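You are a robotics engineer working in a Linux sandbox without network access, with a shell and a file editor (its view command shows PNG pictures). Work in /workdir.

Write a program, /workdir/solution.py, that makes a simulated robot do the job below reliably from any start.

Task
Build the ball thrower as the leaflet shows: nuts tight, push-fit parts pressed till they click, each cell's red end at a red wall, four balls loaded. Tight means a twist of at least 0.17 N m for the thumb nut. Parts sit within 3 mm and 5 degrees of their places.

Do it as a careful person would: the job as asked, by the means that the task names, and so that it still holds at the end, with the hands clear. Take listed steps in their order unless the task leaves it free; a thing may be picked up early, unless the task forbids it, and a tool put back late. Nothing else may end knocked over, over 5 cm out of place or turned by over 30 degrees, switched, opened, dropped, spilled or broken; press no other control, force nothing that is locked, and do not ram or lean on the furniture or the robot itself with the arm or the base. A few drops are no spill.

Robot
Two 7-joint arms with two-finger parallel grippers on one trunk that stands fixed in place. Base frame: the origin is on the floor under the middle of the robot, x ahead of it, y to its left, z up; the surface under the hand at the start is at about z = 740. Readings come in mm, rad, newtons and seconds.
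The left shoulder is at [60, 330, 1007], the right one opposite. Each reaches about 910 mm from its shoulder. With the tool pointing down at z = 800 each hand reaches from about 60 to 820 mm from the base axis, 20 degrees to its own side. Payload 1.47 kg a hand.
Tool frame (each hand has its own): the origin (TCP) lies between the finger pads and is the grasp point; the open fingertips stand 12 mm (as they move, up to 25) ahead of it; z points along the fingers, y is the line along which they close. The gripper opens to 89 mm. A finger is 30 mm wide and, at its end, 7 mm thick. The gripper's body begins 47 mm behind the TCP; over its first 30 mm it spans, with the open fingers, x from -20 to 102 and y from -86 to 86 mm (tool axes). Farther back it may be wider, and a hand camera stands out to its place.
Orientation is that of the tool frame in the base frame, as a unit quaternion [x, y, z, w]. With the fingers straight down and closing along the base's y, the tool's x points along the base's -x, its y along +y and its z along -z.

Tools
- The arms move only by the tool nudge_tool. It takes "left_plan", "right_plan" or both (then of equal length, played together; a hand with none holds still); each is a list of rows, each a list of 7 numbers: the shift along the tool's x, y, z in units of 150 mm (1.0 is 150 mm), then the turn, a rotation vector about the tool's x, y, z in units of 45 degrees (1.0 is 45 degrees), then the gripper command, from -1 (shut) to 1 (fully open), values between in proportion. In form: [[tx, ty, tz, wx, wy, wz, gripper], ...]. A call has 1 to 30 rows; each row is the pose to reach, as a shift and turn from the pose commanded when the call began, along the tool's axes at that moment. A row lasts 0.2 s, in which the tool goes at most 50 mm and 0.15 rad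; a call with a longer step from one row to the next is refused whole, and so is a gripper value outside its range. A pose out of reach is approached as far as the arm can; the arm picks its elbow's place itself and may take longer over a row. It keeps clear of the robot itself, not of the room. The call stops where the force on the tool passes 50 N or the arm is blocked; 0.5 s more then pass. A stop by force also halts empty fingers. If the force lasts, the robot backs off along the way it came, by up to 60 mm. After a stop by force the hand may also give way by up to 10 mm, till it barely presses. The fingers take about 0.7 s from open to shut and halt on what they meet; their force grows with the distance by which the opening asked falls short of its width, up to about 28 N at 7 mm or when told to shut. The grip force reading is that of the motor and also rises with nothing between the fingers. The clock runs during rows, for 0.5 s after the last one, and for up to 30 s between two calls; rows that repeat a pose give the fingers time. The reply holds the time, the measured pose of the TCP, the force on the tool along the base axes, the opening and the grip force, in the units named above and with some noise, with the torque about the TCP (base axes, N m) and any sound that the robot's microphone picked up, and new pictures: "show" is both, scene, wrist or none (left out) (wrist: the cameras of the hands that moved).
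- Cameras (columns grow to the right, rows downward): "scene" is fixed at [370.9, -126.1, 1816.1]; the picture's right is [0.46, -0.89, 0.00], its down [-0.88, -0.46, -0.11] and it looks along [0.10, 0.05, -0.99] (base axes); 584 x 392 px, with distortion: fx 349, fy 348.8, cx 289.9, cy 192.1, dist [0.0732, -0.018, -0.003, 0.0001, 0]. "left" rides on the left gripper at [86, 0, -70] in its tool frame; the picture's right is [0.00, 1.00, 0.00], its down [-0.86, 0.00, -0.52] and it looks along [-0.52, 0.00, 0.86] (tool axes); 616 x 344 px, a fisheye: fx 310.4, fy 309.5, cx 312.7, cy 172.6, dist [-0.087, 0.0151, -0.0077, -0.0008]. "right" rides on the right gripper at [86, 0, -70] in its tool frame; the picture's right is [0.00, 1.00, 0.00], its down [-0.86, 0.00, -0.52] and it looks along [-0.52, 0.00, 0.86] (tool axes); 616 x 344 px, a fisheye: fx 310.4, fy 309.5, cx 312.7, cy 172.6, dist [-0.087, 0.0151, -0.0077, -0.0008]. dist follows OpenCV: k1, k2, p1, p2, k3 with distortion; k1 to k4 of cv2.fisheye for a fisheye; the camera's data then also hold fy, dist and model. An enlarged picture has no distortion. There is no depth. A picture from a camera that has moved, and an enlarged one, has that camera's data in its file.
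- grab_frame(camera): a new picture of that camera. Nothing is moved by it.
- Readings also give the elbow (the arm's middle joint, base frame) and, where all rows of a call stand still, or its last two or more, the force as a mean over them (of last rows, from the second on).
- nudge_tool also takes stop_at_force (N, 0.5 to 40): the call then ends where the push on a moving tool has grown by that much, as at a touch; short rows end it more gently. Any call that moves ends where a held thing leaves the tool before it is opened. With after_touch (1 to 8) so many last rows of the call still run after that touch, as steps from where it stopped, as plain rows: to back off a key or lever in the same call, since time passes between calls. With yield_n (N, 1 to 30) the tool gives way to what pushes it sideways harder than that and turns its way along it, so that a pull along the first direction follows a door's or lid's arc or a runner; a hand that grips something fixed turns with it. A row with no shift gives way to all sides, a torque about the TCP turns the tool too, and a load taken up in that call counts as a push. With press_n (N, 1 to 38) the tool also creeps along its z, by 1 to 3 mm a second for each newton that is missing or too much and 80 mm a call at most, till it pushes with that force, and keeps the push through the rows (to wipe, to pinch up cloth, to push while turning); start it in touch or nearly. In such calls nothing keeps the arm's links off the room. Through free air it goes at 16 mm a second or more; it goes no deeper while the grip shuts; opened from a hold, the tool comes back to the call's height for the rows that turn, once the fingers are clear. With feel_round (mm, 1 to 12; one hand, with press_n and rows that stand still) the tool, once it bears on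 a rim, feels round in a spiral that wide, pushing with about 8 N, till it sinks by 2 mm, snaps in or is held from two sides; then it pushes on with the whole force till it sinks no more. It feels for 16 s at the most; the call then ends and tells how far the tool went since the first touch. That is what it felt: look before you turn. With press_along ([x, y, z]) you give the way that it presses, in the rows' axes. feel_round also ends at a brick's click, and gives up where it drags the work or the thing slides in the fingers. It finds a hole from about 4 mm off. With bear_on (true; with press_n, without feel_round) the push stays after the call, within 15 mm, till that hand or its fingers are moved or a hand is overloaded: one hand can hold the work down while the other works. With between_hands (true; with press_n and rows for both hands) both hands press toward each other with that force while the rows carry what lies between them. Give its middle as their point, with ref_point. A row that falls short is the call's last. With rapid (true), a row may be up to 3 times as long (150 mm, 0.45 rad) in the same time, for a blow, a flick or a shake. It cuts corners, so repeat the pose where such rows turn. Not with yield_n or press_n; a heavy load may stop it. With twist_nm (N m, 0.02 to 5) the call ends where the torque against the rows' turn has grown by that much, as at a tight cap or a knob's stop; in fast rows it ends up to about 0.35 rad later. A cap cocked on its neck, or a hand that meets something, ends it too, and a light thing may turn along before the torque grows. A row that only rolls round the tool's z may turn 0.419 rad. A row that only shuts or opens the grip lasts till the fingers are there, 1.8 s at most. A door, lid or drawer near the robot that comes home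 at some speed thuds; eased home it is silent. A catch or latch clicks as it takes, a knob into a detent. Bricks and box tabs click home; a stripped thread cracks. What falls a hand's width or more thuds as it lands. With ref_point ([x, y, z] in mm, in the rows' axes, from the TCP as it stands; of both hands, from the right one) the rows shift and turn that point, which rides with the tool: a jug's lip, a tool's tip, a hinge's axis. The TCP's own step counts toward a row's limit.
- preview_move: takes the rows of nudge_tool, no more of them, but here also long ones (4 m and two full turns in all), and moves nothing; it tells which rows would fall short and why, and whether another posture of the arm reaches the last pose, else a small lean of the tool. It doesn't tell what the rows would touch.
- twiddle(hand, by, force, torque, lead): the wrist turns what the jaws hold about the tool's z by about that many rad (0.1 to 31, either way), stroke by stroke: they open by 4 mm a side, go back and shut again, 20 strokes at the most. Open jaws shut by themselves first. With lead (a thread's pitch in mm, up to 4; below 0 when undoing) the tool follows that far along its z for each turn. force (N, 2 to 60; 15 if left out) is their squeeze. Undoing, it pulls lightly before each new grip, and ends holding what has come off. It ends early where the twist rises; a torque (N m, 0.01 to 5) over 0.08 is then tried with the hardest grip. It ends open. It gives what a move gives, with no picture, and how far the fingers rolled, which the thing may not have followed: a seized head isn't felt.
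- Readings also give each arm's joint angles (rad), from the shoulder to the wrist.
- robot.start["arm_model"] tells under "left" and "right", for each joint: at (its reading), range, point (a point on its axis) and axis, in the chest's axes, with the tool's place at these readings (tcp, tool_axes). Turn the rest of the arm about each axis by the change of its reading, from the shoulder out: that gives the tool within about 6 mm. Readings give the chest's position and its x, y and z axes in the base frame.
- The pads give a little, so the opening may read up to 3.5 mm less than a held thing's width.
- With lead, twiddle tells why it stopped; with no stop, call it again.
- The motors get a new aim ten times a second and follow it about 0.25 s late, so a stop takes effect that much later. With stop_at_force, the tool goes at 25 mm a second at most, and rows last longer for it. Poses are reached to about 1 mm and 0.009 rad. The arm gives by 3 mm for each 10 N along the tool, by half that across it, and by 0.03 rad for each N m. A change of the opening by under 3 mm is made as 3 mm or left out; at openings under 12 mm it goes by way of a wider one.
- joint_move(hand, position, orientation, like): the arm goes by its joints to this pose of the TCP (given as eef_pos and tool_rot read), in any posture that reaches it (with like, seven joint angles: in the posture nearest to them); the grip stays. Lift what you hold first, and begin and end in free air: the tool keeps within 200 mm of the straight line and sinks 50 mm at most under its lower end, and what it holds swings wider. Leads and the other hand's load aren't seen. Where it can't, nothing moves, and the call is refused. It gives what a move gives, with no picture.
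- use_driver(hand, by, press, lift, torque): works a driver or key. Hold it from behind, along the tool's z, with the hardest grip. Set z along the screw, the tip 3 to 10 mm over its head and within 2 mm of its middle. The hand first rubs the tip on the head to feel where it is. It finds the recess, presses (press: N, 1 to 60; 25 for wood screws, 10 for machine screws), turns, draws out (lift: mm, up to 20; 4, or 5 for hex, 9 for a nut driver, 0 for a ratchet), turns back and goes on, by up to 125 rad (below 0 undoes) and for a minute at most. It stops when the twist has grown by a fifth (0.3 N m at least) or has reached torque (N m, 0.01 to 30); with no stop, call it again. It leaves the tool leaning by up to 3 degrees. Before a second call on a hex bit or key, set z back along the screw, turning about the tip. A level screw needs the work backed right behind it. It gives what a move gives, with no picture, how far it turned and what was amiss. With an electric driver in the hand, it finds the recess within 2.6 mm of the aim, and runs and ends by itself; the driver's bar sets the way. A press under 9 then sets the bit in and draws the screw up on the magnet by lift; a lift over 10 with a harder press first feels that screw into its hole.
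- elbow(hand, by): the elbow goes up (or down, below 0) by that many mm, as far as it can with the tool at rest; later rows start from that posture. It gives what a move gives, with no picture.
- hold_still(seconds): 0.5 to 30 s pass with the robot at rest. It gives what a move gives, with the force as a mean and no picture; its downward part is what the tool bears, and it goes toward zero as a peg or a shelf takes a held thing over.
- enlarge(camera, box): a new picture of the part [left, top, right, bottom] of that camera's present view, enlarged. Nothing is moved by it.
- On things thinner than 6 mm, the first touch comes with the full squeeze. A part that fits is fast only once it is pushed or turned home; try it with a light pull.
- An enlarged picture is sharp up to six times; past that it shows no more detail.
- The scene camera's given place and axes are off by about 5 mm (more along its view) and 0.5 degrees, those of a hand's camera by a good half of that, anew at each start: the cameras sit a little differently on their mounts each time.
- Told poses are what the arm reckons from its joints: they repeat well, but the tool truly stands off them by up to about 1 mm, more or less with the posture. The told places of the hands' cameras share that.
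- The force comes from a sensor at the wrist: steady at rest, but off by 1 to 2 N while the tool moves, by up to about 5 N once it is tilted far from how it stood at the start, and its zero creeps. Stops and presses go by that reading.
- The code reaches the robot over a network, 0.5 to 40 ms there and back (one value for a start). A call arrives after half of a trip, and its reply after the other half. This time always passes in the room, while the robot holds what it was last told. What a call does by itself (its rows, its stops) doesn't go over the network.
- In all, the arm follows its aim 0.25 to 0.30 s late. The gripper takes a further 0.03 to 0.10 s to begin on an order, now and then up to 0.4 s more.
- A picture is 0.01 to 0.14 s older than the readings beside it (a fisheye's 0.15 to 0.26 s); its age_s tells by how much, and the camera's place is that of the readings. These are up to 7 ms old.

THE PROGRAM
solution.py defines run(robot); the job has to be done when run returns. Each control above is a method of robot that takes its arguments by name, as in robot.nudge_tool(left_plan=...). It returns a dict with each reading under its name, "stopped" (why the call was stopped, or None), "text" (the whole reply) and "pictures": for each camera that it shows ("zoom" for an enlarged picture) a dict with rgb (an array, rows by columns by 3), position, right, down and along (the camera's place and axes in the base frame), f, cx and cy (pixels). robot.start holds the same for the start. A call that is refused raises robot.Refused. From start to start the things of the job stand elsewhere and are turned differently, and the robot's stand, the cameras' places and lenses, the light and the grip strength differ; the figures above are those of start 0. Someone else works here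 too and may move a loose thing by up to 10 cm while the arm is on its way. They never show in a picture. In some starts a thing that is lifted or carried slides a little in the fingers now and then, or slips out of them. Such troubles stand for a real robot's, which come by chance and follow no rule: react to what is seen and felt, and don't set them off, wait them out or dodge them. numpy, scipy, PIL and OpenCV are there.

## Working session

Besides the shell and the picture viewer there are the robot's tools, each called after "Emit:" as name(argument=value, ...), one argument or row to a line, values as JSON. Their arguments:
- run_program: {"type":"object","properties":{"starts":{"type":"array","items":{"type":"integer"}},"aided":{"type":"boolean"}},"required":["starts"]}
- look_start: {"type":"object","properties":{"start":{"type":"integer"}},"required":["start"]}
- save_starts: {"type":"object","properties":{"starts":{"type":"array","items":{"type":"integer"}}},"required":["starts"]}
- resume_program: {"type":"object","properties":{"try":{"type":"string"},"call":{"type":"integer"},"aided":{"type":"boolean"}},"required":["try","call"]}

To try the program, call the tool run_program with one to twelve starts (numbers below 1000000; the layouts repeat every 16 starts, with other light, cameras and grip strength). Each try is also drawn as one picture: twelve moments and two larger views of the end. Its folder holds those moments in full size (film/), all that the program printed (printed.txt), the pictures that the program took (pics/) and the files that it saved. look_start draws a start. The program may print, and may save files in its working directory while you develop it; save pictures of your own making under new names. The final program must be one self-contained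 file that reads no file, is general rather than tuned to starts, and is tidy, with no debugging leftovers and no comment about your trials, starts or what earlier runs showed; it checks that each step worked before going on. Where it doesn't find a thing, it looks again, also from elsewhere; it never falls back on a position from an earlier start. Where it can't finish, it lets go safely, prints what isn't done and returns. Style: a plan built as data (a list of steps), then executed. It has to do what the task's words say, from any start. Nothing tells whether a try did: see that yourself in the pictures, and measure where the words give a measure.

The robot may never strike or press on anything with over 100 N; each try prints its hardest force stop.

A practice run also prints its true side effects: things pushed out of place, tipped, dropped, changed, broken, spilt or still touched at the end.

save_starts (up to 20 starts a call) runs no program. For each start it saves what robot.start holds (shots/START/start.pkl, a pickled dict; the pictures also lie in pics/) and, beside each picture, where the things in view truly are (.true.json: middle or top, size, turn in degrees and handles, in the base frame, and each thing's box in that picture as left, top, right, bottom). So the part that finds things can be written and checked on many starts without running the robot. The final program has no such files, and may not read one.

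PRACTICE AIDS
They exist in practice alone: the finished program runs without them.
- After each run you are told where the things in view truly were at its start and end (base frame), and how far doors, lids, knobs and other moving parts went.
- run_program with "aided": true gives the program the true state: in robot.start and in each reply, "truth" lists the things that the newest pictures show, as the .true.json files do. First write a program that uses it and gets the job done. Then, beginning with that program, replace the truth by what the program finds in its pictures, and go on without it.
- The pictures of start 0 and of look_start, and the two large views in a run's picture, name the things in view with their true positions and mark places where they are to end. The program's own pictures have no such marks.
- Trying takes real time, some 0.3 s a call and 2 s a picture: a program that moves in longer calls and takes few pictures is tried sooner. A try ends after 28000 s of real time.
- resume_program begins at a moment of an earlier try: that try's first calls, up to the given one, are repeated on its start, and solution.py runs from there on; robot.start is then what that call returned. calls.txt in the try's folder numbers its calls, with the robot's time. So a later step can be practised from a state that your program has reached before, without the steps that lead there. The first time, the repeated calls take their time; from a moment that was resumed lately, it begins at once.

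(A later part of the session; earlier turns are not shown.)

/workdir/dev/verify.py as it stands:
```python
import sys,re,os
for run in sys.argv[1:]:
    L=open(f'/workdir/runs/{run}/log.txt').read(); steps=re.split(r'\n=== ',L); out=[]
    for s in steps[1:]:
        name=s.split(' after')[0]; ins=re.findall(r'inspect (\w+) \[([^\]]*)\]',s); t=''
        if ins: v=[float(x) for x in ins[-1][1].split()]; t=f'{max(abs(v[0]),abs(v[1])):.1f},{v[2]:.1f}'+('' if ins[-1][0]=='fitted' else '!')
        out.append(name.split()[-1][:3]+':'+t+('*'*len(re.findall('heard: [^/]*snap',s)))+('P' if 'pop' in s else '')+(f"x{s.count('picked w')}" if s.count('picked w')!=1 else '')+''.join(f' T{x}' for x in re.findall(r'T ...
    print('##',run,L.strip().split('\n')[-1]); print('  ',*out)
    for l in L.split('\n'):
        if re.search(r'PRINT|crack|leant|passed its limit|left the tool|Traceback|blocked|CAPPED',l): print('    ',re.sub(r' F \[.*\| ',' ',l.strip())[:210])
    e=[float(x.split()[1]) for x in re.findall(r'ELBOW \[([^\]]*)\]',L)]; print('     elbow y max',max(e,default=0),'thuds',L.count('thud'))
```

Emit:
run_program(
  starts=[17,18,19,20,23,25,29,176],
)

```text
start 17: the program did not end by itself; ended at 37 s after 28 calls; force stops 0; side effects: none; picture: runs/035_start17/film.png
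truly, at the start (base frame, mm): thrower base middle [606.0, 25.0, 781.0], turned -90.0 degrees; clamp plate middle [642.0, -145.0, 760.0], turned 0.0 degrees; motor middle [610.0, 195.0, 781.0], turned -90.0 degrees; spacer middle [545.0, 195.0, 764.0], turned -90.0 degrees; motor middle [610.0, 255.0, 781.0], turned -90.0 degrees; spacer middle [545.0, 250.0, 764.0], turned -90.0 degrees; practice ball middle [689.0, 345.0, 768.0], turned -90.0 degrees; practice ball middle [690.0, 275.0, 768.0], turned -90.0 degrees; practice ball middle [759.0, 346.0, 768.0], turned -90.0 degrees; practice ball middle [760.0, 276.0, 768.0], turned -90.0 degrees; thumb nut middle [550.0, 315.0, 755.0], turned -90.0 degrees; flywheel middle [762.0, -219.0, 759.0], turned -90.0 degrees; lithium cell middle [552.0, -305.0, 757.0], turned -90.0 degrees; thumb nut middle [549.0, 375.0, 755.0], turned -90.0 degrees; flywheel middle [762.0, -309.0, 759.0], turned -90.0 degrees; lithium cell middle [607.0, -305.0, 757.0], turned -90.0 degrees
truly, at the end (base frame, mm): thrower base middle [606.0, 25.0, 781.0], turned -90.0 degrees; clamp plate middle [642.0, -145.0, 760.0], turned 0.0 degrees; motor middle [610.0, 195.0, 781.0], turned -90.0 degrees; spacer middle [545.0, 195.0, 764.0], turned -90.0 degrees; motor middle [610.0, 255.0, 781.0], turned -90.0 degrees; spacer middle [545.0, 250.0, 764.0], turned -90.0 degrees; practice ball middle [689.0, 345.0, 768.0], turned -90.0 degrees; practice ball middle [690.0, 275.0, 768.0], turned -90.0 degrees; practice ball middle [759.0, 346.0, 768.0], turned -90.0 degrees; practice ball middle [760.0, 276.0, 768.0], turned -90.0 degrees; thumb nut middle [550.0, 315.0, 755.0], turned -90.0 degrees; flywheel middle [762.0, -219.0, 759.0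], turned -90.0 degrees; lithium cell middle [552.0, -305.0, 757.0], turned -90.0 degrees; thumb nut middle [549.0, 375.0, 755.0], turned -90.0 degrees; flywheel middle [762.0, -309.0, 759.0], turned -90.0 degrees; lithium cell middle [607.0, -305.0, 757.0], turned -90.0 degrees

start 18: the program ran to its end; ended at 1036 s after 506 calls; force stops 0; side effects: none; picture: runs/035_start18/film.png
truly, at the start (base frame, mm): thrower base middle [520.0, 28.0, 781.0], turned -91.0 degrees; clamp plate middle [551.0, -142.0, 760.0], turned -1.0 degrees; motor middle [529.0, 198.0, 781.0], turned -91.0 degrees; spacer middle [464.0, 200.0, 764.0], turned -91.0 degrees; motor middle [531.0, 258.0, 781.0], turned -91.0 degrees; spacer middle [466.0, 255.0, 764.0], turned -91.0 degrees; practice ball middle [613.0, 346.0, 768.0], turned -91.0 degrees; practice ball middle [611.0, 276.0, 768.0], turned -91.0 degrees; practice ball middle [683.0, 344.0, 768.0], turned -91.0 degrees; practice ball middle [681.0, 274.0, 768.0], turned -91.0 degrees; thumb nut middle [472.0, 320.0, 755.0], turned -91.0 degrees; flywheel middle [669.0, -220.0, 759.0], turned -91.0 degrees; lithium cell middle [456.0, -300.0, 757.0], turned -91.0 degrees; thumb nut middle [474.0, 380.0, 755.0], turned -91.0 degrees; flywheel middle [666.0, -310.0, 759.0], turned -91.0 degrees; lithium cell middle [511.0, -301.0, 757.0], turned -91.0 degrees
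truly, at the end (base frame, mm): thrower base middle [506.0, 24.0, 781.0], turned -96.0 degrees; clamp plate middle [457.0, 29.0, 800.0], turned 84.0 degrees; motor middle [461.0, 76.0, 799.0], turned -98.0 degrees; spacer middle [446.0, -67.0, 782.0], turned -113.0 degrees; motor middle [452.0, -18.0, 799.0], turned -147.0 degrees; practice ball middle [514.0, 22.0, 826.0], turned -91.0 degrees; practice ball middle [511.0, 24.0, 866.0], turned -96.0 degrees; practice ball middle [513.0, 23.0, 906.0], turned -81.0 degrees; practice ball middle [511.0, 24.0, 946.0], turned -110.0 degrees; thumb nut middle [447.0, -66.0, 810.0], turned -161.0 degrees; flywheel middle [452.0, -18.0, 826.0], turned -85.0 degrees; lithium cell middle [530.0, 100.0, 777.0], turned -96.0 degrees; thumb nut middle [466.0, 125.0, 810.0], turned -160.0 degrees; flywheel middle [461.0, 76.0, 826.0], turned -69.0 degrees; lithium cell middle [570.0, 96.0, 777.0], turned -96.0 degrees; ball chute middle [512.0, 24.0, 816.0], turned -96.0 degrees
right flywheel: the flywheel is not where it was
The thrower is built and loaded.

start 19: the program ran to its end; ended at 1169 s after 514 calls; force stops 0; side effects: mk knob is still touched; picture: runs/035_start19/film.png
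truly, at the start (base frame, mm): thrower base middle [541.0, -1.0, 781.0], turned -97.0 degrees; clamp plate middle [556.0, -174.0, 760.0], turned -7.0 degrees; motor middle [566.0, 167.0, 781.0], turned -97.0 degrees; spacer middle [502.0, 175.0, 764.0], turned -97.0 degrees; motor middle [573.0, 227.0, 781.0], turned -97.0 degrees; spacer middle [508.0, 229.0, 764.0], turned -97.0 degrees; practice ball middle [663.0, 307.0, 768.0], turned -97.0 degrees; practice ball middle [655.0, 237.0, 768.0], turned -97.0 degrees; practice ball middle [733.0, 298.0, 768.0], turned -97.0 degrees; practice ball middle [724.0, 229.0, 768.0], turned -97.0 degrees; thumb nut middle [521.0, 293.0, 755.0], turned -97.0 degrees; flywheel middle [666.0, -263.0, 759.0], turned -97.0 degrees; lithium cell middle [448.0, -322.0, 757.0], turned -97.0 degrees; thumb nut middle [528.0, 353.0, 755.0], turned -97.0 degrees; flywheel middle [655.0, -352.0, 759.0], turned -97.0 degrees; lithium cell middle [502.0, -329.0, 757.0], turned -97.0 degrees
truly, at the end (base frame, mm): thrower base middle [536.0, -4.0, 781.0], turned -96.0 degrees; clamp plate middle [486.0, 0.0, 800.0], turned 84.0 degrees; motor middle [481.0, -46.0, 799.0], turned -112.0 degrees; spacer middle [496.0, 96.0, 782.0], turned -108.0 degrees; motor middle [490.0, 48.0, 799.0], turned -133.0 degrees; spacer middle [476.0, -95.0, 782.0], turned -135.0 degrees; practice ball middle [663.0, 306.0, 768.0], turned -97.0 degrees; practice ball middle [655.0, 237.0, 768.0], turned -97.0 degrees; practice ball middle [733.0, 298.0, 768.0], turned -97.0 degrees; practice ball middle [725.0, 229.0, 768.0], turned -97.0 degrees; flywheel middle [481.0, -46.0, 826.0], turned -86.0 degrees; lithium cell middle [560.0, 72.0, 777.0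], turned -96.0 degrees; thumb nut middle [476.0, -95.0, 810.0], turned -178.0 degrees; flywheel middle [490.0, 48.0, 826.0], turned -79.0 degrees; lithium cell middle [599.0, 68.0, 777.0], turned -96.0 degrees; ball chute middle [646.0, 163.0, 798.0], turned -97.0 degrees
knob: the knob is not where it was
knob: it would not go in
knob: it would not go in

start 20: the program did not end by itself; ended at 37 s after 32 calls; force stops 0; side effects: none; picture: runs/035_start20/film.png
truly, at the start (base frame, mm): thrower base middle [612.0, -90.0, 781.0], turned -86.0 degrees; clamp plate middle [658.0, -257.0, 760.0], turned 4.0 degrees; motor middle [606.0, 80.0, 781.0], turned -86.0 degrees; spacer middle [542.0, 76.0, 764.0], turned -86.0 degrees; motor middle [603.0, 140.0, 781.0], turned -86.0 degrees; spacer middle [538.0, 131.0, 764.0], turned -86.0 degrees; practice ball middle [677.0, 235.0, 768.0], turned -86.0 degrees; practice ball middle [681.0, 165.0, 768.0], turned -86.0 degrees; practice ball middle [747.0, 240.0, 768.0], turned -86.0 degrees; practice ball middle [751.0, 170.0, 768.0], turned -86.0 degrees; thumb nut middle [539.0, 196.0, 755.0], turned -86.0 degrees; flywheel middle [782.0, -324.0, 759.0], turned -86.0 degrees; lithium cell middle [578.0, -422.0, 757.0], turned -86.0 degrees; thumb nut middle [535.0, 256.0, 755.0], turned -86.0 degrees; flywheel middle [788.0, -414.0, 759.0], turned -86.0 degrees; lithium cell middle [633.0, -419.0, 757.0], turned -86.0 degrees
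truly, at the end (base frame, mm): thrower base middle [612.0, -90.0, 781.0], turned -86.0 degrees; clamp plate middle [658.0, -257.0, 760.0], turned 4.0 degrees; motor middle [606.0, 80.0, 781.0], turned -86.0 degrees; spacer middle [542.0, 76.0, 764.0], turned -86.0 degrees; motor middle [603.0, 140.0, 781.0], turned -86.0 degrees; spacer middle [538.0, 131.0, 764.0], turned -86.0 degrees; practice ball middle [677.0, 235.0, 768.0], turned -86.0 degrees; practice ball middle [681.0, 165.0, 768.0], turned -86.0 degrees; practice ball middle [747.0, 240.0, 768.0], turned -86.0 degrees; practice ball middle [751.0, 170.0, 768.0], turned -86.0 degrees; thumb nut middle [539.0, 196.0, 755.0], turned -86.0 degrees; flywheel middle [782.0, -324.0, 759.0], turned -86.0 degrees; lithium cell middle [578.0, -422.0, 757.0], turned -86.0 degrees; thumb nut middle [535.0, 256.0, 755.0], turned -86.0 degrees; flywheel middle [788.0, -414.0, 759.0], turned -86.0 degrees; lithium cell middle [633.0, -419.0, 757.0], turned -86.0 degrees

start 23: the program ran to its end; ended at 1298 s after 607 calls; force stops 0; side effects: none; picture: runs/035_start23/film.png
truly, at the start (base frame, mm): thrower base middle [613.0, 21.0, 781.0], turned -94.0 degrees; clamp plate middle [637.0, -151.0, 760.0], turned -4.0 degrees; motor middle [628.0, 190.0, 781.0], turned -94.0 degrees; spacer middle [563.0, 194.0, 764.0], turned -94.0 degrees; motor middle [632.0, 250.0, 781.0], turned -94.0 degrees; spacer middle [567.0, 249.0, 764.0], turned -94.0 degrees; practice ball middle [718.0, 335.0, 768.0], turned -94.0 degrees; practice ball middle [713.0, 265.0, 768.0], turned -94.0 degrees; practice ball middle [787.0, 331.0, 768.0], turned -94.0 degrees; practice ball middle [783.0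, 261.0, 768.0], turned -94.0 degrees; thumb nut middle [576.0, 314.0, 755.0], turned -94.0 degrees; flywheel middle [752.0, -233.0, 759.0], turned -94.0 degrees; lithium cell middle [537.0, -305.0, 757.0], turned -94.0 degrees; thumb nut middle [580.0, 374.0, 755.0], turned -94.0 degrees; flywheel middle [746.0, -323.0, 759.0], turned -94.0 degrees; lithium cell middle [592.0, -308.0, 757.0], turned -94.0 degrees
truly, at the end (base frame, mm): thrower base middle [606.0, 22.0, 781.0], turned -96.0 degrees; clamp plate middle [556.0, 27.0, 800.0], turned 84.0 degrees; motor middle [551.0, -20.0, 799.0], turned -33.0 degrees; spacer middle [546.0, -69.0, 782.0], turned -120.0 degrees; practice ball middle [718.0, 335.0, 768.0], turned -94.0 degrees; practice ball middle [713.0, 265.0, 768.0], turned -88.0 degrees; practice ball middle [788.0, 331.0, 768.0], turned -94.0 degrees; practice ball middle [783.0, 261.0, 768.0], turned -94.0 degrees; thumb nut middle [566.0, 123.0, 810.0], turned -163.0 degrees; flywheel middle [551.0, -20.0, 826.0], turned -86.0 degrees; lithium cell middle [629.0, 98.0, 777.0], turned -95.0 degrees; thumb nut middle [547.0, -68.0, 810.0], turned -176.0 degrees; flywheel middle [560.0, 74.0, 826.0], turned -70.0 degrees; lithium cell middle [669.0, 94.0, 777.0], turned -96.0 degrees; ball chute middle [708.0, 190.0, 798.0], turned -94.0 degrees; hopper tube middle [783.0, 95.0, 808.0], turned -94.0 degrees
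left motor: the left hand did not arrive (stopped in row 16 (left hand): the held thing left the tool; the commanded pose is now the measured one)
right motor: the left hand did not arrive (stopped in row 9 (left hand): the held thing left the tool; the commanded pose is now the measured one)
right motor: the left hand did not arrive (out of reach)
front cell: it has slipped in the fingers
front cell: it has slipped in the fingers

start 25: the program ran to its end; ended at 1148 s after 583 calls; force stops 0; side effects: none; picture: runs/035_start25/film.png
truly, at the start (base frame, mm): thrower base middle [597.0, 17.0, 781.0], turned -84.0 degrees; clamp plate middle [649.0, -149.0, 760.0], turned 6.0 degrees; motor middle [585.0, 186.0, 781.0], turned -84.0 degrees; spacer middle [521.0, 180.0, 764.0], turned -84.0 degrees; motor middle [579.0, 246.0, 781.0], turned -84.0 degrees; spacer middle [515.0, 234.0, 764.0], turned -84.0 degrees; practice ball middle [650.0, 343.0, 768.0], turned -84.0 degrees; practice ball middle [657.0, 274.0, 768.0], turned -84.0 degrees; practice ball middle [720.0, 350.0, 768.0], turned -84.0 degrees; practice ball middle [727.0, 281.0, 768.0], turned -84.0 degrees; thumb nut middle [514.0, 300.0, 755.0], turned -84.0 degrees; flywheel middle [776.0, -212.0, 759.0], turned -84.0 degrees; lithium cell middle [576.0, -317.0, 757.0], turned -84.0 degrees; thumb nut middle [508.0, 359.0, 755.0], turned -84.0 degrees; flywheel middle [785.0, -301.0, 759.0], turned -84.0 degrees; lithium cell middle [630.0, -312.0, 757.0], turned -84.0 degrees
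truly, at the end (base frame, mm): thrower base middle [586.0, 13.0, 781.0], turned -86.0 degrees; clamp plate middle [536.0, 10.0, 800.0], turned 93.0 degrees; motor middle [533.0, 57.0, 799.0], turned -101.0 degrees; spacer middle [530.0, 106.0, 782.0], turned -78.0 degrees; motor middle [539.0, -38.0, 799.0], turned -89.0 degrees; spacer middle [542.0, -87.0, 782.0], turned -134.0 degrees; practice ball middle [595.0, 12.0, 826.0], turned -130.0 degrees; practice ball middle [591.0, 14.0, 866.0], turned 43.0 degrees; practice ball middle [593.0, 12.0, 906.0], turned -119.0 degrees; practice ball middle [591.0, 14.0, 946.0], turned -110.0 degrees; thumb nut middle [542.0, -86.0, 810.0], turned -166.0 degrees; flywheel middle [533.0, 57.0, 826.0], turned -97.0 degrees; lithium cell middle [598.0, 92.0, 777.0], turned -87.0 degrees; thumb nut middle [531.0, 105.0, 810.0], turned -135.0 degrees; flywheel middle [539.0, -38.0, 826.0], turned -96.0 degrees; lithium cell middle [638.0, 94.0, 777.0], turned -87.0 degrees
left spacer: the left hand did not arrive (stopped in row 13 (left hand): the held thing left the tool; the commanded pose is now the measured one)
right thumb nut: the left hand did not arrive (stopped in row 9 (left hand): the held thing left the tool; the commanded pose is now the measured one)
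knob: the right hand did not arrive (stopped in row 9 (right hand): the held thing left the tool; the commanded pose is now the measured one)
The thrower is built and loaded.

start 29: the simulator could not run this start; take another

start 176: the program ran to its end; ended at 1138 s after 546 calls; force stops 0; side effects: none; picture: runs/035_start176/film.png
truly, at the start (base frame, mm): thrower base middle [514.0, -47.0, 781.0], turned -88.0 degrees; clamp plate middle [554.0, -216.0, 760.0], turned 2.0 degrees; motor middle [514.0, 123.0, 781.0], turned -88.0 degrees; spacer middle [449.0, 121.0, 764.0], turned -88.0 degrees; motor middle [512.0, 183.0, 781.0], turned -88.0 degrees; spacer middle [447.0, 176.0, 764.0], turned -88.0 degrees; practice ball middle [589.0, 276.0, 768.0], turned -88.0 degrees; practice ball middle [591.0, 206.0, 768.0], turned -88.0 degrees; practice ball middle [659.0, 278.0, 768.0], turned -88.0 degrees; practice ball middle [661.0, 208.0, 768.0], turned -88.0 degrees; thumb nut middle [450.0, 242.0, 755.0], turned -88.0 degrees; flywheel middle [676.0, -287.0, 759.0], turned -88.0 degrees; lithium cell middle [469.0, -378.0, 757.0], turned -88.0 degrees; thumb nut middle [449.0, 302.0, 755.0], turned -88.0 degrees; flywheel middle [679.0, -377.0, 759.0], turned -88.0 degrees; lithium cell middle [524.0, -377.0, 757.0], turned -88.0 degrees
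truly, at the end (base frame, mm): thrower base middle [509.0, -51.0, 781.0], turned -88.0 degrees; clamp plate middle [459.0, -53.0, 800.0], turned 92.0 degrees; motor middle [460.0, -100.0, 799.0], turned -113.0 degrees; spacer middle [462.0, -149.0, 782.0], turned -112.0 degrees; motor middle [457.0, -5.0, 799.0], turned -99.0 degrees; spacer middle [456.0, 44.0, 782.0], turned -112.0 degrees; practice ball middle [517.0, -52.0, 826.0], turned -71.0 degrees; practice ball middle [514.0, -50.0, 866.0], turned -152.0 degrees; practice ball middle [515.0, -52.0, 906.0], turned -126.0 degrees; practice ball middle [515.0, -50.0, 946.0], turned -122.0 degrees; thumb nut middle [462.0, -149.0, 810.0], turned -162.0 degrees; flywheel middle [460.0, -100.0, 826.0], turned -76.0 degrees; lithium cell middle [522.0, 27.0, 777.0], turned -88.0 degrees; thumb nut middle [456.0, 43.0, 810.0], turned -146.0 degrees; flywheel middle [457.0, -5.0, 826.0], turned -54.0 degrees; lithium cell middle [562.0, 28.0, 777.0], turned -88.0 degrees
The thrower is built and loaded.
```

```bash
cd /workdir; python3 dev/verify.py $(cd runs; ls -d 035_*) | grep -v "'press_n': 1, 'yield_n'"
```

```text
## 035_start17      #26 [33.8] joint_move {'hand': 'right'} p [ 480.6 -309.9 1006.9] F [ 0.3 -0.5  0. ] M [0.08 0.04 0.  ] w 88.8 |
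  
     elbow y max 0 thuds 0
## 035_start176 END 1137.7 real 2625 cpu 129
   mot:0.9,0.5 mot:0.5,0.5 spa:0.8,-0.7 spa:1.3,-0.7 pla:0.2,-0.1 nut:0.5,0.6 T0.31 nut:0.6,-0.6 T0.33 fly:0.3,-0.3* fly:0.4,-0.1* cel:0.0,-0.3* cel:0.1,-0.2* boa:0.9,1.7* kno:0.5,0.3* ser:0.6,0.1* fee:0.2,0.4* tub:0.1,0.7* bal: bal: bal: bal:
     PRINT The thrower is built and loaded.
     elbow y max 350.9 thuds 1
## 035_start18 END 1036.1 real 2496 cpu 132
   mot:0.7,0.3 mot:0.3,0.2 spa:0.8,-1.1 spa:0.3,-0.5 pla:0.1,0.0 nut:0.3,0.5 T0.35 nut:0.6,0.2 T0.30 fly:0.7,0.3* fly:0.8,0.2* cel:0.3,0.0* cel:0.3,0.1* boa:0.6,-0.2* kno:0.3,0.0* ser:0.9,0.8* fee:0.2,0.6* tub:0.1,0.9* bal: bal: bal: bal:
     PRINT right flywheel: the flywheel is not where it was
     PRINT The thrower is built and loaded.
     elbow y max 356.1 thuds 3
## 035_start19 END 1169.4 real 3039 cpu 139
   mot:0.7,0.2 mot:0.6,0.4 spa:0.7,-1.0 spa:1.3,-1.0 pla:0.2,0.1 nut:0.5,-0.3 T0.39 nut:0.5,0.1 T0.51 fly:0.5,-0.3* fly:0.3,-0.2* cel:0.2,-0.1* cel:0.4,0.4* boa:0.2,0.6* kno:x5
     PRINT knob: the knob is not where it was
     PRINT knob: it would not go in
     PRINT knob: it would not go in
     CAPPED
     elbow y max 0 thuds 0
## 035_start20    #31 identify thumb nut at [-350.14  -56.21    0.13] up [0. 0. 1.] sup 0.65 match 0.97 flat True sure True cpu 0.3
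  
     elbow y max 0 thuds 0
## 035_start23 END 1297.9 real 3001 cpu 207
   mot:0.4,1.1x3 mot:0.3,1.1x6 spa:1.3,-0.4 spa:0.4,0.1 pla:0.1,-0.5 nut:0.4,0.9 T0.41 nut:0.7,-0.5 T0.33 fly:1.1,-0.8* fly:0.4,-0.5* cel:0.3,-0.0*x3 cel:0.7,0.7*x2 boa:1.0,1.3* kno:0.2,-0.7* ser:1.0,0.5* fee:x0
     #55 [99.0]  {} p [580.6  69.5 832.1] stopped in row 16 (left hand): the held thing left the tool; the commanded pose is now the measured one
     PRINT left motor: the left hand did not arrive (stopped in row 16 (left hand): the held thing left the tool; the commanded pose is now the measured one)
     #107 [241.2]  {} p [623.1 206.8 830.6] stopped in row 9 (left hand): the held thing left the tool; the commanded pose is now the measured one
     PRINT right motor: the left hand did not arrive (stopped in row 9 (left hand): the held thing left the tool; the commanded pose is now the measured one)
     PRINT right motor: the left hand did not arrive (out of reach)
     PRINT front cell: it has slipped in the fingers
     PRINT front cell: it has slipped in the fingers
     CAPPED
     elbow y max 523.1 thuds 0
## 035_start25 END 1147.8 real 2708 cpu 155
   mot:0.7,0.6 mot:0.5,0.5 spa:0.7,-0.8x2 spa:0.8,-0.9 pla:0.1,-0.5 nut:0.2,0.4 T0.29 nut:0.1,-0.2x2 T0.35 fly:0.3,-0.3* fly:0.3,-0.3* cel:0.3,0.6*x2 cel:0.1,-0.3* boa:0.8,1.2* kno:0.3,-0.3*x2 ser:0.8,0.6* fee:0.0,0.7* tub:0.2,1.2* bal: bal: bal: bal:
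     #89 [155.5]  {} p [546.7 167.9 863.7] stopped in row 13 (left hand): the held thing left the tool; the commanded pose is now the measured one
     PRINT left spacer: the left hand did not arrive (stopped in row 13 (left hand): the held thing left the tool; the commanded pose is now the measured one)
     #232 [458.4]  {} p [555.4 287.2 797.2] stopped in row 9 (left hand): the held thing left the tool; the commanded pose is now the measured one
     PRINT right thumb nut: the left hand did not arrive (stopped in row 9 (left hand): the held thing left the tool; the commanded pose is now the measured one)
     #437 [856.4]  {} p [ 663.  -146.6  798.5] stopped in row 9 (right hand): the held thing left the tool; the commanded pose is now the measured one
     PRINT knob: the right hand did not arrive (stopped in row 9 (right hand): the held thing left the tool; the commanded pose is now the measured one)
     PRINT The thrower is built and loaded.
     elbow y max 0 thuds 3
## 035_start29 === 2 left spacer after call 81 t=148.8 real 564
   mot:1.4,0.7 mot:0.3,0.7 spa:x0
     elbow y max 0 thuds 0
```

```bash
cd /workdir; free -m; cat /sys/fs/cgroup/memory.max /sys/fs/cgroup/memory.peak 2>/dev/null; dmesg 2>/dev/null | tail -5; for r in 17 20 29; do echo "## $r"; cat runs/035_start$r/printed.txt; tail -3 runs/035_start$r/calls.txt; tail -5 runs/035_start$r/log.txt | cut -c1-200; done; ps aux --sort=-rss | head -5
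```

```text
               total        used        free      shared  buff/cache   available
Mem:            3984         365        3571          13         283        3619
Swap:              0           0           0
## 17
26 33.8 s joint_move
27 37.3 s nudge_tool
28 37.4 s grab_frame
   #23 identify thumb nut at [-349.71  -55.25   -0.11] up [ 0. -0.  1.] sup 0.75 match 0.98 flat True sure True cpu 0.3
  #21 [26.2] looked round left eye [-150.6    -2.11  317.77] missing ['clamp plate', 'flywheel', 'cell', 'control board', 'servo', 'knob'] cpu 1.3 level 747.1
     #24 [30.1] joint_move {'hand': 'left'} p [ 480.6  310.3 1007.1] F [0. 0. 0.] M [ 0.   -0.01  0.  ] w 88.8 | 
     #25 [31.9] joint_move {'hand': 'left'} p [ 250.6  354.8 1007.2] F [ 0.2 -0.2  0.5] M [0.03 0.02 0.  ] w 88.8 | 
     #26 [33.8] joint_move {'hand': 'right'} p [ 480.6 -309.9 1006.9] F [ 0.3 -0.5  0. ] M [0.08 0.04 0.  ] w 88.8 | 
## 20
30 36.5 s enlarge
31 36.9 s enlarge
32 37.3 s enlarge
   #27 identify ball at [-320.44   83.86   19.75] up [-0.  0.  1.] sup 0.89 match 0.96 flat True sure True cpu 0.3
   #28 identify motor at [-230.11    3.68    0.17] up [ 0. -0.  1.] sup 0.57 match 0.78 flat True sure True cpu 0.4
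   #29 identify motor at [-170.16    3.69    0.27] up [ 0. -0.  1.] sup 0.53 match 0.89 flat True sure True cpu 0.4
   #30 identify thumb nut at [-290.21  -56.24    0.18] up [0. 0. 1.] sup 0.67 match 0.97 flat True sure True cpu 0.3
   #31 identify thumb nut at [-350.14  -56.21    0.13] up [0. 0. 1.] sup 0.65 match 0.97 flat True sure True cpu 0.3
## 29
      pressed to [ 0.13  0.39  0.6  -0.23  0.09  0.  ]
  inserted True clicked False off [ 0.13  0.39  0.6  -0.23  0.09  0.  ]
  #81 base [ 0.3  -0.17 -0.08] camera dz -0.5 sup 0.38 0.37 level 748.1
  #81 [148.8] inspect fitted [ 0.28  0.25  0.67 -0.17 -0.24 -0.  ] sup 0.60 (1.16) match 0.74 view 0.88
=== 2 left spacer after call 81 t=148.8 real 564
USER       PID %CPU %MEM    VSZ   RSS TTY      STAT START   TIME COMMAND
root         1  0.3  0.3  67244 14960 ?        S<Ll 03:40   3:09 /process_api --firecracker-init --addr 0.0.0.0:2024 --max-ws-buffer-size 32768 --block-local-connections --log-vsock-port 5002 --control-vsock-port 5001 --listen-vsock-port 2024 --tcp-readiness-only --auth-required
agent     5064  0.0  0.1   7112  4228 ?        R    20:12   0:00 ps aux --sort=-rss
agent      445  0.0  0.0   6068  3552 ?        Ss   03:40   0:00 bash /dev/fd/3tail: cannot open 'runs/035_start29/calls.txt' for reading: No such file or directory
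```

```bash
cd /workdir; sed -n '/=== 11/,$p' runs/035_start19/log.txt | cut -c1-230
```

```text
=== 11 control board after call 355 t=724.9 real 1979
  plan right cost 4.8 lean 0,0 w 30 from [253.21  16.74  -0.08] up [0. 0. 1.] cpu 0.2
  #357 [730.4] looked round right eye [168.21  15.61 131.61] missing [] cpu 0.0 level 748.7
  #358 located control board [252.3   16.15  -0.04] flat True sup 0.52
     #359 [733.6]  {'stop_at_force': 6} p [ 526.3 -256.8  780.3] F [-0.1  0.5  0.3] M [-0.08 -0.01  0.01] w 43.6 | 
  [734.7] picked w 30.0 in hand vs plan [-1.18  0.18 -0.15 -0.08  0.33 -0.19] sup 0.38
  #363 base [-0.48 -0.25  0.07] camera dz 0.2 sup 0.82 0.82 level 748.7
  #363 load moved [-0.52 -0.04  0.07  0.17  0.05  0.38] sup [0.33] w 30.0
     #364 [741.3]  {'stop_at_force': 4.0} p [565.  -86.  806.5] F [0.2 0.5 0.1] M [-0.08  0.03  0.01] w 30.0 | 
     #365 [743.5]  {'stop_at_force': 4.0} p [565.7 -85.9 803.5] F [-0.5  0.6  0.3] M [-0.13 -0.02  0.01] w 30.0 | stopped in row 5 (right hand): touch
      touch at [-0.15  0.62  4.94  0.48  0.45 -0.28]
     #366 [745.6]  {'press_n': 7, 'yield_n': 1.5} p [565.3 -86.1 803.2] F [-2.3 -0.4  8.1] M [-0.14  0.05 -0.06] w 30.0 | 
      pressed to [0.08 0.24 4.64 0.25 0.54 0.04]
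     #367 [748.7]  {'press_n': 22, 'feel_round': 2} p [564.9 -86.4 798.3] F [0.1 0.3 1.2] M [-0.06  0.   -0.01] w 30.0 | the right tool went since the first touch: [-0.4, -0.4, -4.9] / heard: snap / stopped in row 7 (right hand): 
      pressed to [ 0.42 -0.13 -0.26 -0.02 -0.01  0.04]
     #368 [750.8]  {'press_n': 1, 'yield_n': 1.5} p [564.9 -86.4 798.3] F [-0.6  0.1  2.8] M [-0.08  0.03 -0.01] w 30.0 | 
      pressed to [ 0.42 -0.13 -0.26 -0.02 -0.01  0.04]
  inserted True clicked True off [ 0.42 -0.13 -0.26 -0.02 -0.01  0.04]
  #371 base [-0.11 -0.41  0.03] camera dz 0.2 sup 0.89 0.89 level 748.7
  #371 [753.6] inspect fitted [-0.17 -0.11  0.56  0.26  0.32  0.68] sup 0.48 (0.97) match 0.75 view 0.99
=== 12 knob after call 371 t=753.6 real 2034
  plan right cost 3.8 lean 0,0 w 19.1 from [254.55  79.09   0.17] up [ 0. -0.  1.] cpu 0.2
   #373 GONE knob [254.55  79.09   0.17]
  #373 [758.0] looked round right eye [181.16  35.55 119.4 ] missing ['knob'] cpu 0.0 level 748.7
PRINT knob: the knob is not where it was
   #377 identify knob at [305.01  94.7   14.62] up [ 0.01 -0.01 -1.  ] sup 0.56 match 0.75 flat False sure True cpu 1.2
  #376 [762.5] looked round right eye [190.89  29.51 230.1 ] missing [] cpu 1.4 level 748.7
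  plan right cost 39.7 lean 59,30 w 19.1 from [305.01  94.7   14.62] up [ 0.01 -0.01 -1.  ] RELAY to [237.63  38.41   9.53] up [-1. -0.  0.] cpu 1.9
     #379 [777.3]  {'stop_at_force': 6} p [ 579.6 -309.8  803.4] F [-0.3  0.   0.5] M [0.05 0.05 0.03] w 33.5 | 
  #380 [777.3] looked round right eye [294.36  65.25 161.04] missing [] cpu 0.0 level 748.7
  #381 located knob [304.31  95.1   17.13] flat True sup 0.44
     #382 [780.1]  {'stop_at_force': 6} p [ 579.2 -309.3  775.5] F [-0.6  0.3  0.8] M [0.05 0.07 0.01] w 33.5 | 
  [781.4] picked w 18.9 in hand vs plan [ 0.29  0.21  0.68 -0.13 -0.12 -0.09] sup 0.41
  #386 load moved [ 0.39 -0.09  0.16 -0.12 -0.1  -0.3 ] sup [0.42] w 18.9
     #387 [790.5]  {'stop_at_force': 3} p [ 559.  -249.9  778.6] F [0.5 0.9 0.1] M [-0.12  0.09  0.09] w 18.9 | stopped in row 9 (right hand): touch
  plan right cost 18.2 lean 30,60 w 19.1 from [237.85  38.29   8.26] up [-1.  0. -0.] RELAY to [ 20.29 157.83   0.  ] up [0. 0. 1.] cpu 0.8
     #392 [805.3]  {'stop_at_force': 6} p [ 529.  -232.6  809. ] F [-0.1  0.4  0.5] M [-0.02  0.03 -0.02] w 33.5 | 
  #393 [805.3] looked round right eye [187.73 -80.54  72.91] missing [] cpu 0.0 level 748.7
  #394 located knob [237.27  34.77   9.69] flat True sup 0.41
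     #395 [808.1]  {'stop_at_force': 6} p [ 525.  -232.2  780.5] F [0.1 0.2 0.5] M [ 0.01  0.06 -0.01] w 33.5 | 
  [809.4] picked w 17.6 in hand vs plan [-0.67 -0.53  1.68  0.62 -0.2   0.13] sup 0.34
  #400 load moved [-0.27  0.    0.01  0.75  0.02  2.32] sup [0.28] w 17.6
     #401 [820.0]  {'stop_at_force': 3} p [685.3 -61.4 775.8] F [0.3 0.9 0.5] M [-0.07  0.01  0.05] w 17.6 | stopped in row 8 (right hand): touch
  plan right cost 4.5 lean 0,0 w 19.1 from [ 19.97 158.37   4.99] up [ 0. -0.  1.] cpu 0.3
     #405 [831.8] joint_move {'hand': 'right'} p [ 479.7 -309.7 1006.7] F [ 0.3  0.7 -0.1] M [-0.11  0.04  0.01] w 27.6 | 
     #407 [841.2]  {'stop_at_force': 6} p [690. -39. 810.] F [ 0.1  0.9 -0.2] M [-0.13  0.01  0.  ] w 33.5 | 
  #408 [841.2] looked round right eye [-32.04  89.65 125.1 ] missing [] cpu 0.0 level 748.7
  #409 located knob [ 19.71 158.98   0.42] flat True sup 0.49
     #410 [844.2]  {'stop_at_force': 6} p [691.7 -39.4 779. ] F [ 0.2  0.9 -0.2] M [-0.14  0.02  0.01] w 33.5 | 
  [845.3] picked w 18.5 in hand vs plan [-0.17 -0.3   0.56 -0.1   0.05 -0.15] sup 0.47
  #414 base [ 0.43 -0.02  0.03] camera dz 0.2 sup 0.51 0.52 level 748.7
  #414 load moved [ 0.12  0.47 -0.06  0.17 -0.01 -0.  ] sup [0.48] w 18.5
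     #415 [851.9]  {'stop_at_force': 4.0} p [563.7 -96.  829.4] F [0.5 0.7 0.1] M [-0.11  0.06  0.  ] w 18.5 | 
     #416 [853.4]  {'stop_at_force': 4.0} p [564.3 -95.6 827. ] F [0.2 0.6 0. ] M [-0.11  0.03  0.01] w 18.5 | stopped in row 4 (right hand): touch
      touch at [-0.45  0.61 12.45  0.03  0.13 -0.  ]
     #417 [855.5]  {'press_n': 7, 'yield_n': 1.5} p [564.2 -95.6 826.9] F [-0.4  0.4  5.9] M [-0.12  0.05  0.  ] w 18.5 | 
      pressed to [-0.44  0.51 12.35 -0.28  0.31  0.  ]
     #418 [872.5]  {'press_n': 22, 'feel_round': 2} p [565.2 -94.7 825.7] F [-0.8  2.8  7.2] M [-0.06  0.06  0.  ] w 17.6 | the right tool went since the first touch: [0.9, 0.8, -1.0]
      pressed to [-1.44  1.42 11.15 -0.29  0.15  0.97]
     #419 [875.0]  {'press_n': 1, 'yield_n': 1.5} p [564.2 -96.6 826.7] F [0.4 0.7 0.1] M [-0.11  0.06  0.  ] w 17.6 | 
      pressed to [ 0.55  0.61 12.15 -0.12  0.3   0.08]
  inserted False clicked False off [ 0.55  0.61 12.15 -0.12  0.3   0.08]
  #422 base [ 0.13  0.47 -0.08] camera dz 0.0 sup 0.48 0.49 level 748.7
  #422 load moved [ 0.28  0.08 -1.68  0.04 -1.6   0.  ] sup [0.29, 0.56] w 17.6
     #423 [880.1]  {'stop_at_force': 4.0} p [564.  -96.4 827.8] F [0.2 0.5 0.1] M [-0.07  0.02  0.  ] w 17.6 | 
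     #424 [881.6]  {'stop_at_force': 4.0} p [563.9 -97.8 826. ] F [0.2 0.5 0.3] M [-0.11  0.01  0.  ] w 17.6 | stopped in row 4 (right hand): touch
      touch at [ 0.78  0.18 13.16  0.22 -0.09 -0.  ]
     #425 [883.7]  {'press_n': 7, 'yield_n': 1.5} p [564.4 -97.6 825.9] F [-1.5  0.2  7.5] M [-0.11  0.03  0.  ] w 17.6 | 
      pressed to [ 0.53  0.66 13.06  0.07  0.08 -0.  ]
     #426 [900.6]  {'press_n': 22, 'feel_round': 3.5} p [562.8 -97.  825.6] F [-0.7 -2.7  9.3] M [-0.19  0.04  0.  ] w 17.6 | the right tool went since the first touch: [-1.6, 0.7, -0.2]
      pressed to [ 0.09 -1.   12.76  0.05 -0.08  0.4 ]
     #427 [902.8]  {'press_n': 1, 'yield_n': 1.5} p [560.7 -95.3 826.7] F [ 0.1  0.7 -0.1] M [-0.11  0.    0.  ] w 17.6 | 
      pressed to [-1.38 -3.26 13.86  0.07  0.24  0.24]
  inserted False clicked False off [-1.38 -3.26 13.86  0.07  0.24  0.24]
  #430 base [-0.36 -0.19  0.11] camera dz 0.0 sup 0.50 0.50 level 748.7
  #430 load moved [ 0.28  0.07  0.05  0.16 -0.08 -0.03] sup [0.55] w 17.6
     #431 [907.6]  {'stop_at_force': 4.0} p [563.4 -96.9 827.8] F [0.  0.5 0.1] M [-0.08  0.    0.  ] w 17.6 | 
     #432 [909.1]  {'stop_at_force': 4.0} p [563.8 -96.3 825.6] F [ 0.2  0.7 -0.5] M [-0.12  0.02  0.  ] w 17.6 | stopped in row 4 (right hand): touch
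      touch at [-0.57  0.07 12.72  0.34  0.4  -0.31]
     #433 [911.2]  {'press_n': 7, 'yield_n': 1.5} p [564.1 -96.2 825.6] F [0.1 0.4 6.5] M [-0.13  0.02  0.  ] w 17.6 | 
      pressed to [-0.7   0.36 12.72 -0.14  0.59 -0.32]
     #434 [928.2]  {'press_n': 22, 'feel_round': 5} p [566.2 -90.2 825.3] F [-1.6  2.1  6.6] M [-0.04  0.03 -0.01] w 17.6 | the right tool went since the first touch: [2.2, 5.8, -0.4]
      pressed to [-6.88  1.86 12.42  0.35  0.56 -0.4 ]
     #435 [930.8]  {'press_n': 1, 'yield_n': 1.5} p [567.  -91.6 825.7] F [-0.1  0.6 -0.3] M [-0.1  -0.03  0.  ] w 17.6 | 
      pressed to [-5.57  2.79 12.82  0.18  0.41 -0.32]
  inserted False clicked False off [-5.57  2.79 12.82  0.18  0.41 -0.32]
PRINT knob: it would not go in
  #438 load moved [-0.39 -0.48 -0.05  0.   -0.08 -0.05] sup [0.41, 0.43] w 17.6
     #439 [939.3]  {'stop_at_force': 3} p [692.  -40.6 777.3] F [0.  0.5 0.4] M [-0.1   0.03  0.01] w 17.6 | stopped in row 9 (right hand): touch
   #445 identify base at [ 0.09 -0.22  0.21] up [ 0. -0.  1.] sup 0.46 match 0.70 flat False sure True cpu 0.9
  #444 [947.5] looked round right eye [-15.71  -8.57 243.95] missing [] cpu 1.5 level 748.7
  plan right cost 5.1 lean 0,0 w 19.1 from [ 19.72 158.99   0.85] up [ 0. -0.  1.] cpu 0.5
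     #447 [958.3]  {'stop_at_force': 6} p [691.2 -40.  805.1] F [ 0.3  0.4 -0.3] M [-0.07  0.03  0.  ] w 33.5 | 
  #448 [958.3] looked round right eye [-48.87 210.86 119.8 ] missing [] cpu 0.0 level 748.7
  #449 located knob [ 19.65 160.08   0.26] flat True sup 0.55
     #450 [961.1]  {'stop_at_force': 6} p [692.4 -39.5 779.8] F [ 0.   0.6 -0.4] M [-0.1  -0.01  0.01] w 33.5 | 
  [962.4] picked w 17.6 in hand vs plan [ 0.92  0.5  -0.53  0.23 -0.41  0.25] sup 0.45
  #454 base [-0.05  0.14  0.06] camera dz 0.2 sup 0.51 0.50 level 748.7
  #454 load moved [-0.23 -0.42 -0.08  0.37  0.02  0.  ] sup [0.51] w 17.6
     #455 [969.7]  {'stop_at_force': 4.0} p [563.7 -95.1 830.4] F [ 0.3  0.5 -0.5] M [-0.07  0.04  0.  ] w 17.6 | 
     #456 [971.3]  {'stop_at_force': 4.0} p [564.9 -93.9 827.8] F [ 0.1  0.5 -0.2] M [-0.08  0.01  0.01] w 17.6 | stopped in row 5 (right hand): touch
      touch at [-0.78  0.61 12.17  0.06 -0.3   0.  ]
     #457 [973.4]  {'press_n': 7, 'yield_n': 1.5} p [565.2 -93.7 827.8] F [-1.4 -0.2  7.3] M [-0.1   0.08  0.  ] w 17.6 | 
      pressed to [-1.01  0.89 12.17 -0.18 -0.21 -0.  ]
     #458 [990.3]  {'press_n': 22, 'feel_round': 2} p [564.8 -96.  827.4] F [2.3 0.9 6.6] M [-0.06 -0.02 -0.02] w 17.6 | the right tool went since the first touch: [-0.4, -2.3, -0.3]
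      pressed to [ 1.32  0.72 11.77 -0.49 -0.03  0.65]
     #459 [993.0]  {'press_n': 1, 'yield_n': 1.5} p [563.4 -96.8 828.4] F [ 0.2  0.4 -0.1] M [-0.06  0.02  0.  ] w 17.6 | 
      pressed to [ 2.25 -0.59 12.77 -0.01 -0.06  0.32]
  inserted False clicked False off [ 2.25 -0.59 12.77 -0.01 -0.06  0.32]
  #462 base [0.19 0.1  0.  ] camera dz -0.1 sup 0.51 0.51 level 748.7
  #462 load moved [ 0.51  0.24 -1.24  0.58 -2.49  0.02] sup [0.3, 0.51] w 17.6
     #463 [998.1]  {'stop_at_force': 4.0} p [564.1 -95.9 828.8] F [ 0.   0.6 -0.2] M [-0.1  -0.02  0.  ] w 17.6 | 
     #464 [999.7]  {'stop_at_force': 4.0} p [563.5 -97.  827.4] F [0.4 0.  0.6] M [-0.07  0.03  0.01] w 17.6 | stopped in row 5 (right hand): touch
      touch at [ 0.85 -0.13 13.02  0.3  -0.01  0.01]
     #465 [1001.8]  {'press_n': 7, 'yield_n': 1.5} p [564.1 -96.4 827.2] F [-1.1 -0.1  7.4] M [-0.08  0.05  0.01] w 17.6 | 
      pressed to [ 0.19  0.41 12.82  0.15  0.16 -0.08]
     #466 [1018.8]  {'press_n': 22, 'feel_round': 3.5} p [564.2 -93.3 826.8] F [-1.7 -0.6  8.3] M [-0.1   0.1  -0.01] w 17.6 | the right tool went since the first touch: [-0.1, 3.1, -0.5]
      pressed to [-2.9   0.2  12.42  0.15  0.32  0.25]
     #467 [1020.9]  {'press_n': 1, 'yield_n': 1.5} p [564.3 -93.2 826.9] F [ 0.3  0.7 -0.3] M [-0.12  0.04  0.  ] w 17.6 | 
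      pressed to [-3.01  0.29 12.52  0.31  0.31  0.09]
  inserted False clicked False off [-3.01  0.29 12.52  0.31  0.31  0.09]
  #470 base [-0.24  0.62 -0.05] camera dz 0.1 sup 0.49 0.48 level 748.7
  #470 load moved [-0.48  0.08 -0.15 -0.29 -0.06 -0.07] sup [0.45] w 17.6
     #471 [1026.0]  {'stop_at_force': 4.0} p [564.8 -95.6 829.3] F [ 0.3  0.5 -0.3] M [-0.08  0.05  0.  ] w 17.6 | 
     #472 [1027.5]  {'stop_at_force': 4.0} p [564.6 -95.5 827.1] F [ 0.3  0.7 -0.3] M [-0.11  0.01  0.  ] w 17.6 | stopped in row 4 (right hand): touch
      touch at [-0.08  0.25 12.85  0.33 -0.09  0.  ]
     #473 [1029.6]  {'press_n': 7, 'yield_n': 1.5} p [565.  -95.4 827.1] F [-1.3  0.1  7.3] M [-0.13  0.1   0.01] w 17.6 | 
      pressed to [-0.22  0.64 12.85 -0.06  0.17 -0.08]
     #474 [1046.5]  {'press_n': 22, 'feel_round': 5} p [567.4 -89.9 826.4] F [-2.5  2.1  7.4] M [-0.08  0.16 -0.01] w 17.6 | the right tool went since the first touch: [2.4, 5.4, -0.4]
      pressed to [-5.94  2.47 12.15  0.35  0.23 -0.07]
     #475 [1049.3]  {'press_n': 1, 'yield_n': 1.5} p [567.9 -91.5 827.2] F [ 0.3  0.5 -0.1] M [-0.09  0.04  0.01] w 17.6 | 
      pressed to [-4.4   3.13 12.95  0.18  0.08 -0.  ]
  inserted False clicked False off [-4.4   3.13 12.95  0.18  0.08 -0.  ]
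PRINT knob: it would not go in
  #478 load moved [-0.02 -0.14 -0.18 -0.48 -0.03 -0.06] sup [0.38] w 17.6
     #479 [1058.7]  {'stop_at_force': 3} p [691.6 -38.8 778.8] F [0.5 0.6 0.1] M [-0.11  0.04  0.  ] w 17.6 | stopped in row 9 (right hand): touch
   #485 identify base at [ 0.16 -0.68  0.34] up [ 0. -0.  1.] sup 0.47 match 0.70 flat False sure True cpu 1.1
  #484 [1066.7] looked round right eye [-16.08  -8.66 243.44] missing [] cpu 1.6 level 748.7
  plan right cost 5.7 lean 0,0 w 19.1 from [ 19.99 158.91   1.32] up [0.01 0.   1.  ] cpu 0.8
     #487 [1079.5]  {'stop_at_force': 6} p [686.4 -40.1 805.6] F [ 0.1  0.8 -0.4] M [-0.14  0.01  0.01] w 33.5 | 
  #488 [1079.5] looked round right eye [  9.33 239.62 120.7 ] missing [] cpu 0.0 level 748.7
  #489 located knob [ 19.58 159.4    0.47] flat True sup 0.50
     #490 [1082.3]  {'stop_at_force': 6} p [686.9 -39.3 779.4] F [ 0.4  0.6 -0.1] M [-0.1   0.05  0.  ] w 33.5 | 
  [1083.6] picked w 17.6 in hand vs plan [ 0.04  0.36 -0.38 -0.3  -0.14 -0.31] sup 0.55
  #494 base [-0.16  0.5  -0.05] camera dz 0.2 sup 0.50 0.49 level 748.7
  #494 load moved [-0.66  0.04  0.09 -0.28 -0.01 -0.  ] sup [0.53, 0.55] w 17.6
     #495 [1092.5]  {'stop_at_force': 4.0} p [ 563.6 -100.2  829.5] F [ 0.3  0.3 -0.2] M [-0.05  0.04  0.  ] w 17.6 | 
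     #496 [1094.2]  {'stop_at_force': 4.0} p [ 564.9 -100.2  828. ] F [0.5 0.5 0.3] M [-0.1  0.1  0. ] w 17.6 | stopped in row 5 (right hand): touch
      touch at [ 0.17  1.14 12.38  0.11  0.09 -0.  ]
     #497 [1096.3]  {'press_n': 7, 'yield_n': 1.5} p [565.1 -99.8 828. ] F [1.6 0.7 5.1] M [-0.05  0.    0.  ] w 17.6 | 
      pressed to [-0.25  1.3  12.38 -0.31 -0.14 -0.  ]
     #498 [1113.2]  {'press_n': 22, 'feel_round': 2} p [ 563.9 -101.8  827.5] F [2.3 1.7 5.8] M [-0.01 -0.09 -0.01] w 17.6 | the right tool went since the first touch: [-1.0, -1.8, -0.6]
      pressed to [ 1.86  0.31 11.88 -0.29  0.19  0.65]
     #499 [1115.9]  {'press_n': 1, 'yield_n': 1.5} p [ 562.7 -101.6  828.7] F [-0.1  0.4 -0.1] M [-0.08 -0.03  0.  ] w 17.6 | 
      pressed to [ 1.78 -0.9  13.08  0.02 -0.15 -0.25]
  inserted False clicked False off [ 1.78 -0.9  13.08  0.02 -0.15 -0.25]
  #502 base [-0.02 -0.28  0.05] camera dz -0.0 sup 0.49 0.49 level 748.7
  #502 load moved [-0.03 -0.33 -0.86  0.31 -0.35  0.  ] sup [0.44, 0.54] w 17.6
     #503 [1121.1]  {'stop_at_force': 4.0} p [563.4 -99.6 829.2] F [ 0.2  0.7 -0.2] M [-0.12  0.03  0.  ] w 17.6 | 
     #504 [1122.6]  {'stop_at_force': 4.0} p [564.2 -99.4 827.4] F [0.5 0.4 0.1] M [-0.07  0.04  0.  ] w 17.6 | stopped in row 4 (right hand): touch
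      touch at [-0.6   0.35 12.66 -0.22 -0.07 -0.16]
     #505 [1124.7]  {'press_n': 7, 'yield_n': 1.5} p [564.7 -99.2 827.3] F [-0.6  0.   5.8] M [-0.05  0.08  0.01] w 17.6 | 
      pressed to [-0.85  0.82 12.56 -0.37  0.1  -0.16]
     #506 [1141.6]  {'press_n': 22, 'feel_round': 3.5} p [564.7 -98.5 827. ] F [-3.8 -3.  10.6] M [-0.11  0.17  0.01] w 17.6 | the right tool went since the first touch: [0.0, 0.7, -0.4]
      pressed to [-1.55  0.75 12.26  0.01 -0.33  0.48]
     #507 [1143.7]  {'press_n': 1, 'yield_n': 1.5} p [564.3 -98.8 827.8] F [ 0.5  0.4 -0.2] M [-0.07  0.07  0.  ] w 17.6 | 
      pressed to [-1.21  0.39 13.06 -0.37  0.1  -0.  ]
  inserted False clicked False off [-1.21  0.39 13.06 -0.37  0.1  -0.  ]
  #510 base [-0.37  0.28  0.02] camera dz 0.2 sup 0.50 0.49 level 748.7
  #510 load moved [-0.08  0.41 -0.56 -0.21 -2.84 -0.01] sup [0.46, 0.53] w 17.6
     #511 [1148.7]  {'stop_at_force': 4.0} p [ 563.6 -100.1  829.9] F [ 0.2  0.3 -0.1] M [-0.05  0.02  0.  ] w 17.6 | 
     #512 [1150.3]  {'stop_at_force': 4.0} p [ 564.  -100.7  826.6] F [ 0.1  0.5 -0.1] M [-0.09  0.02  0.01] w 17.6 | stopped in row 5 (right hand): touch
      touch at [ 0.16  0.29 12.67  0.2  -0.02 -0.09]
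     #513 [1152.5]  {'press_n': 7, 'yield_n': 1.5} p [ 564.3 -100.6  826.5] F [0.  0.2 6.9] M [-0.09 -0.02  0.02] w 17.6 | 
      pressed to [ 0.03  0.58 12.57 -0.04  0.23 -0.09]
     #514 [1169.4]  {'press_n': 22, 'feel_round': 5} p [566.9 -95.8 826.1] F [-2.3  1.9  7.1] M [-0.02  0.13  0.01] w 17.6 | the right tool went since the first touch: [2.7, 4.9, -0.5]
      pressed to [-5.    2.69 12.17  0.45  0.21 -0.08]
CAPPED
END 1169.4 real 3039 cpu 139
```

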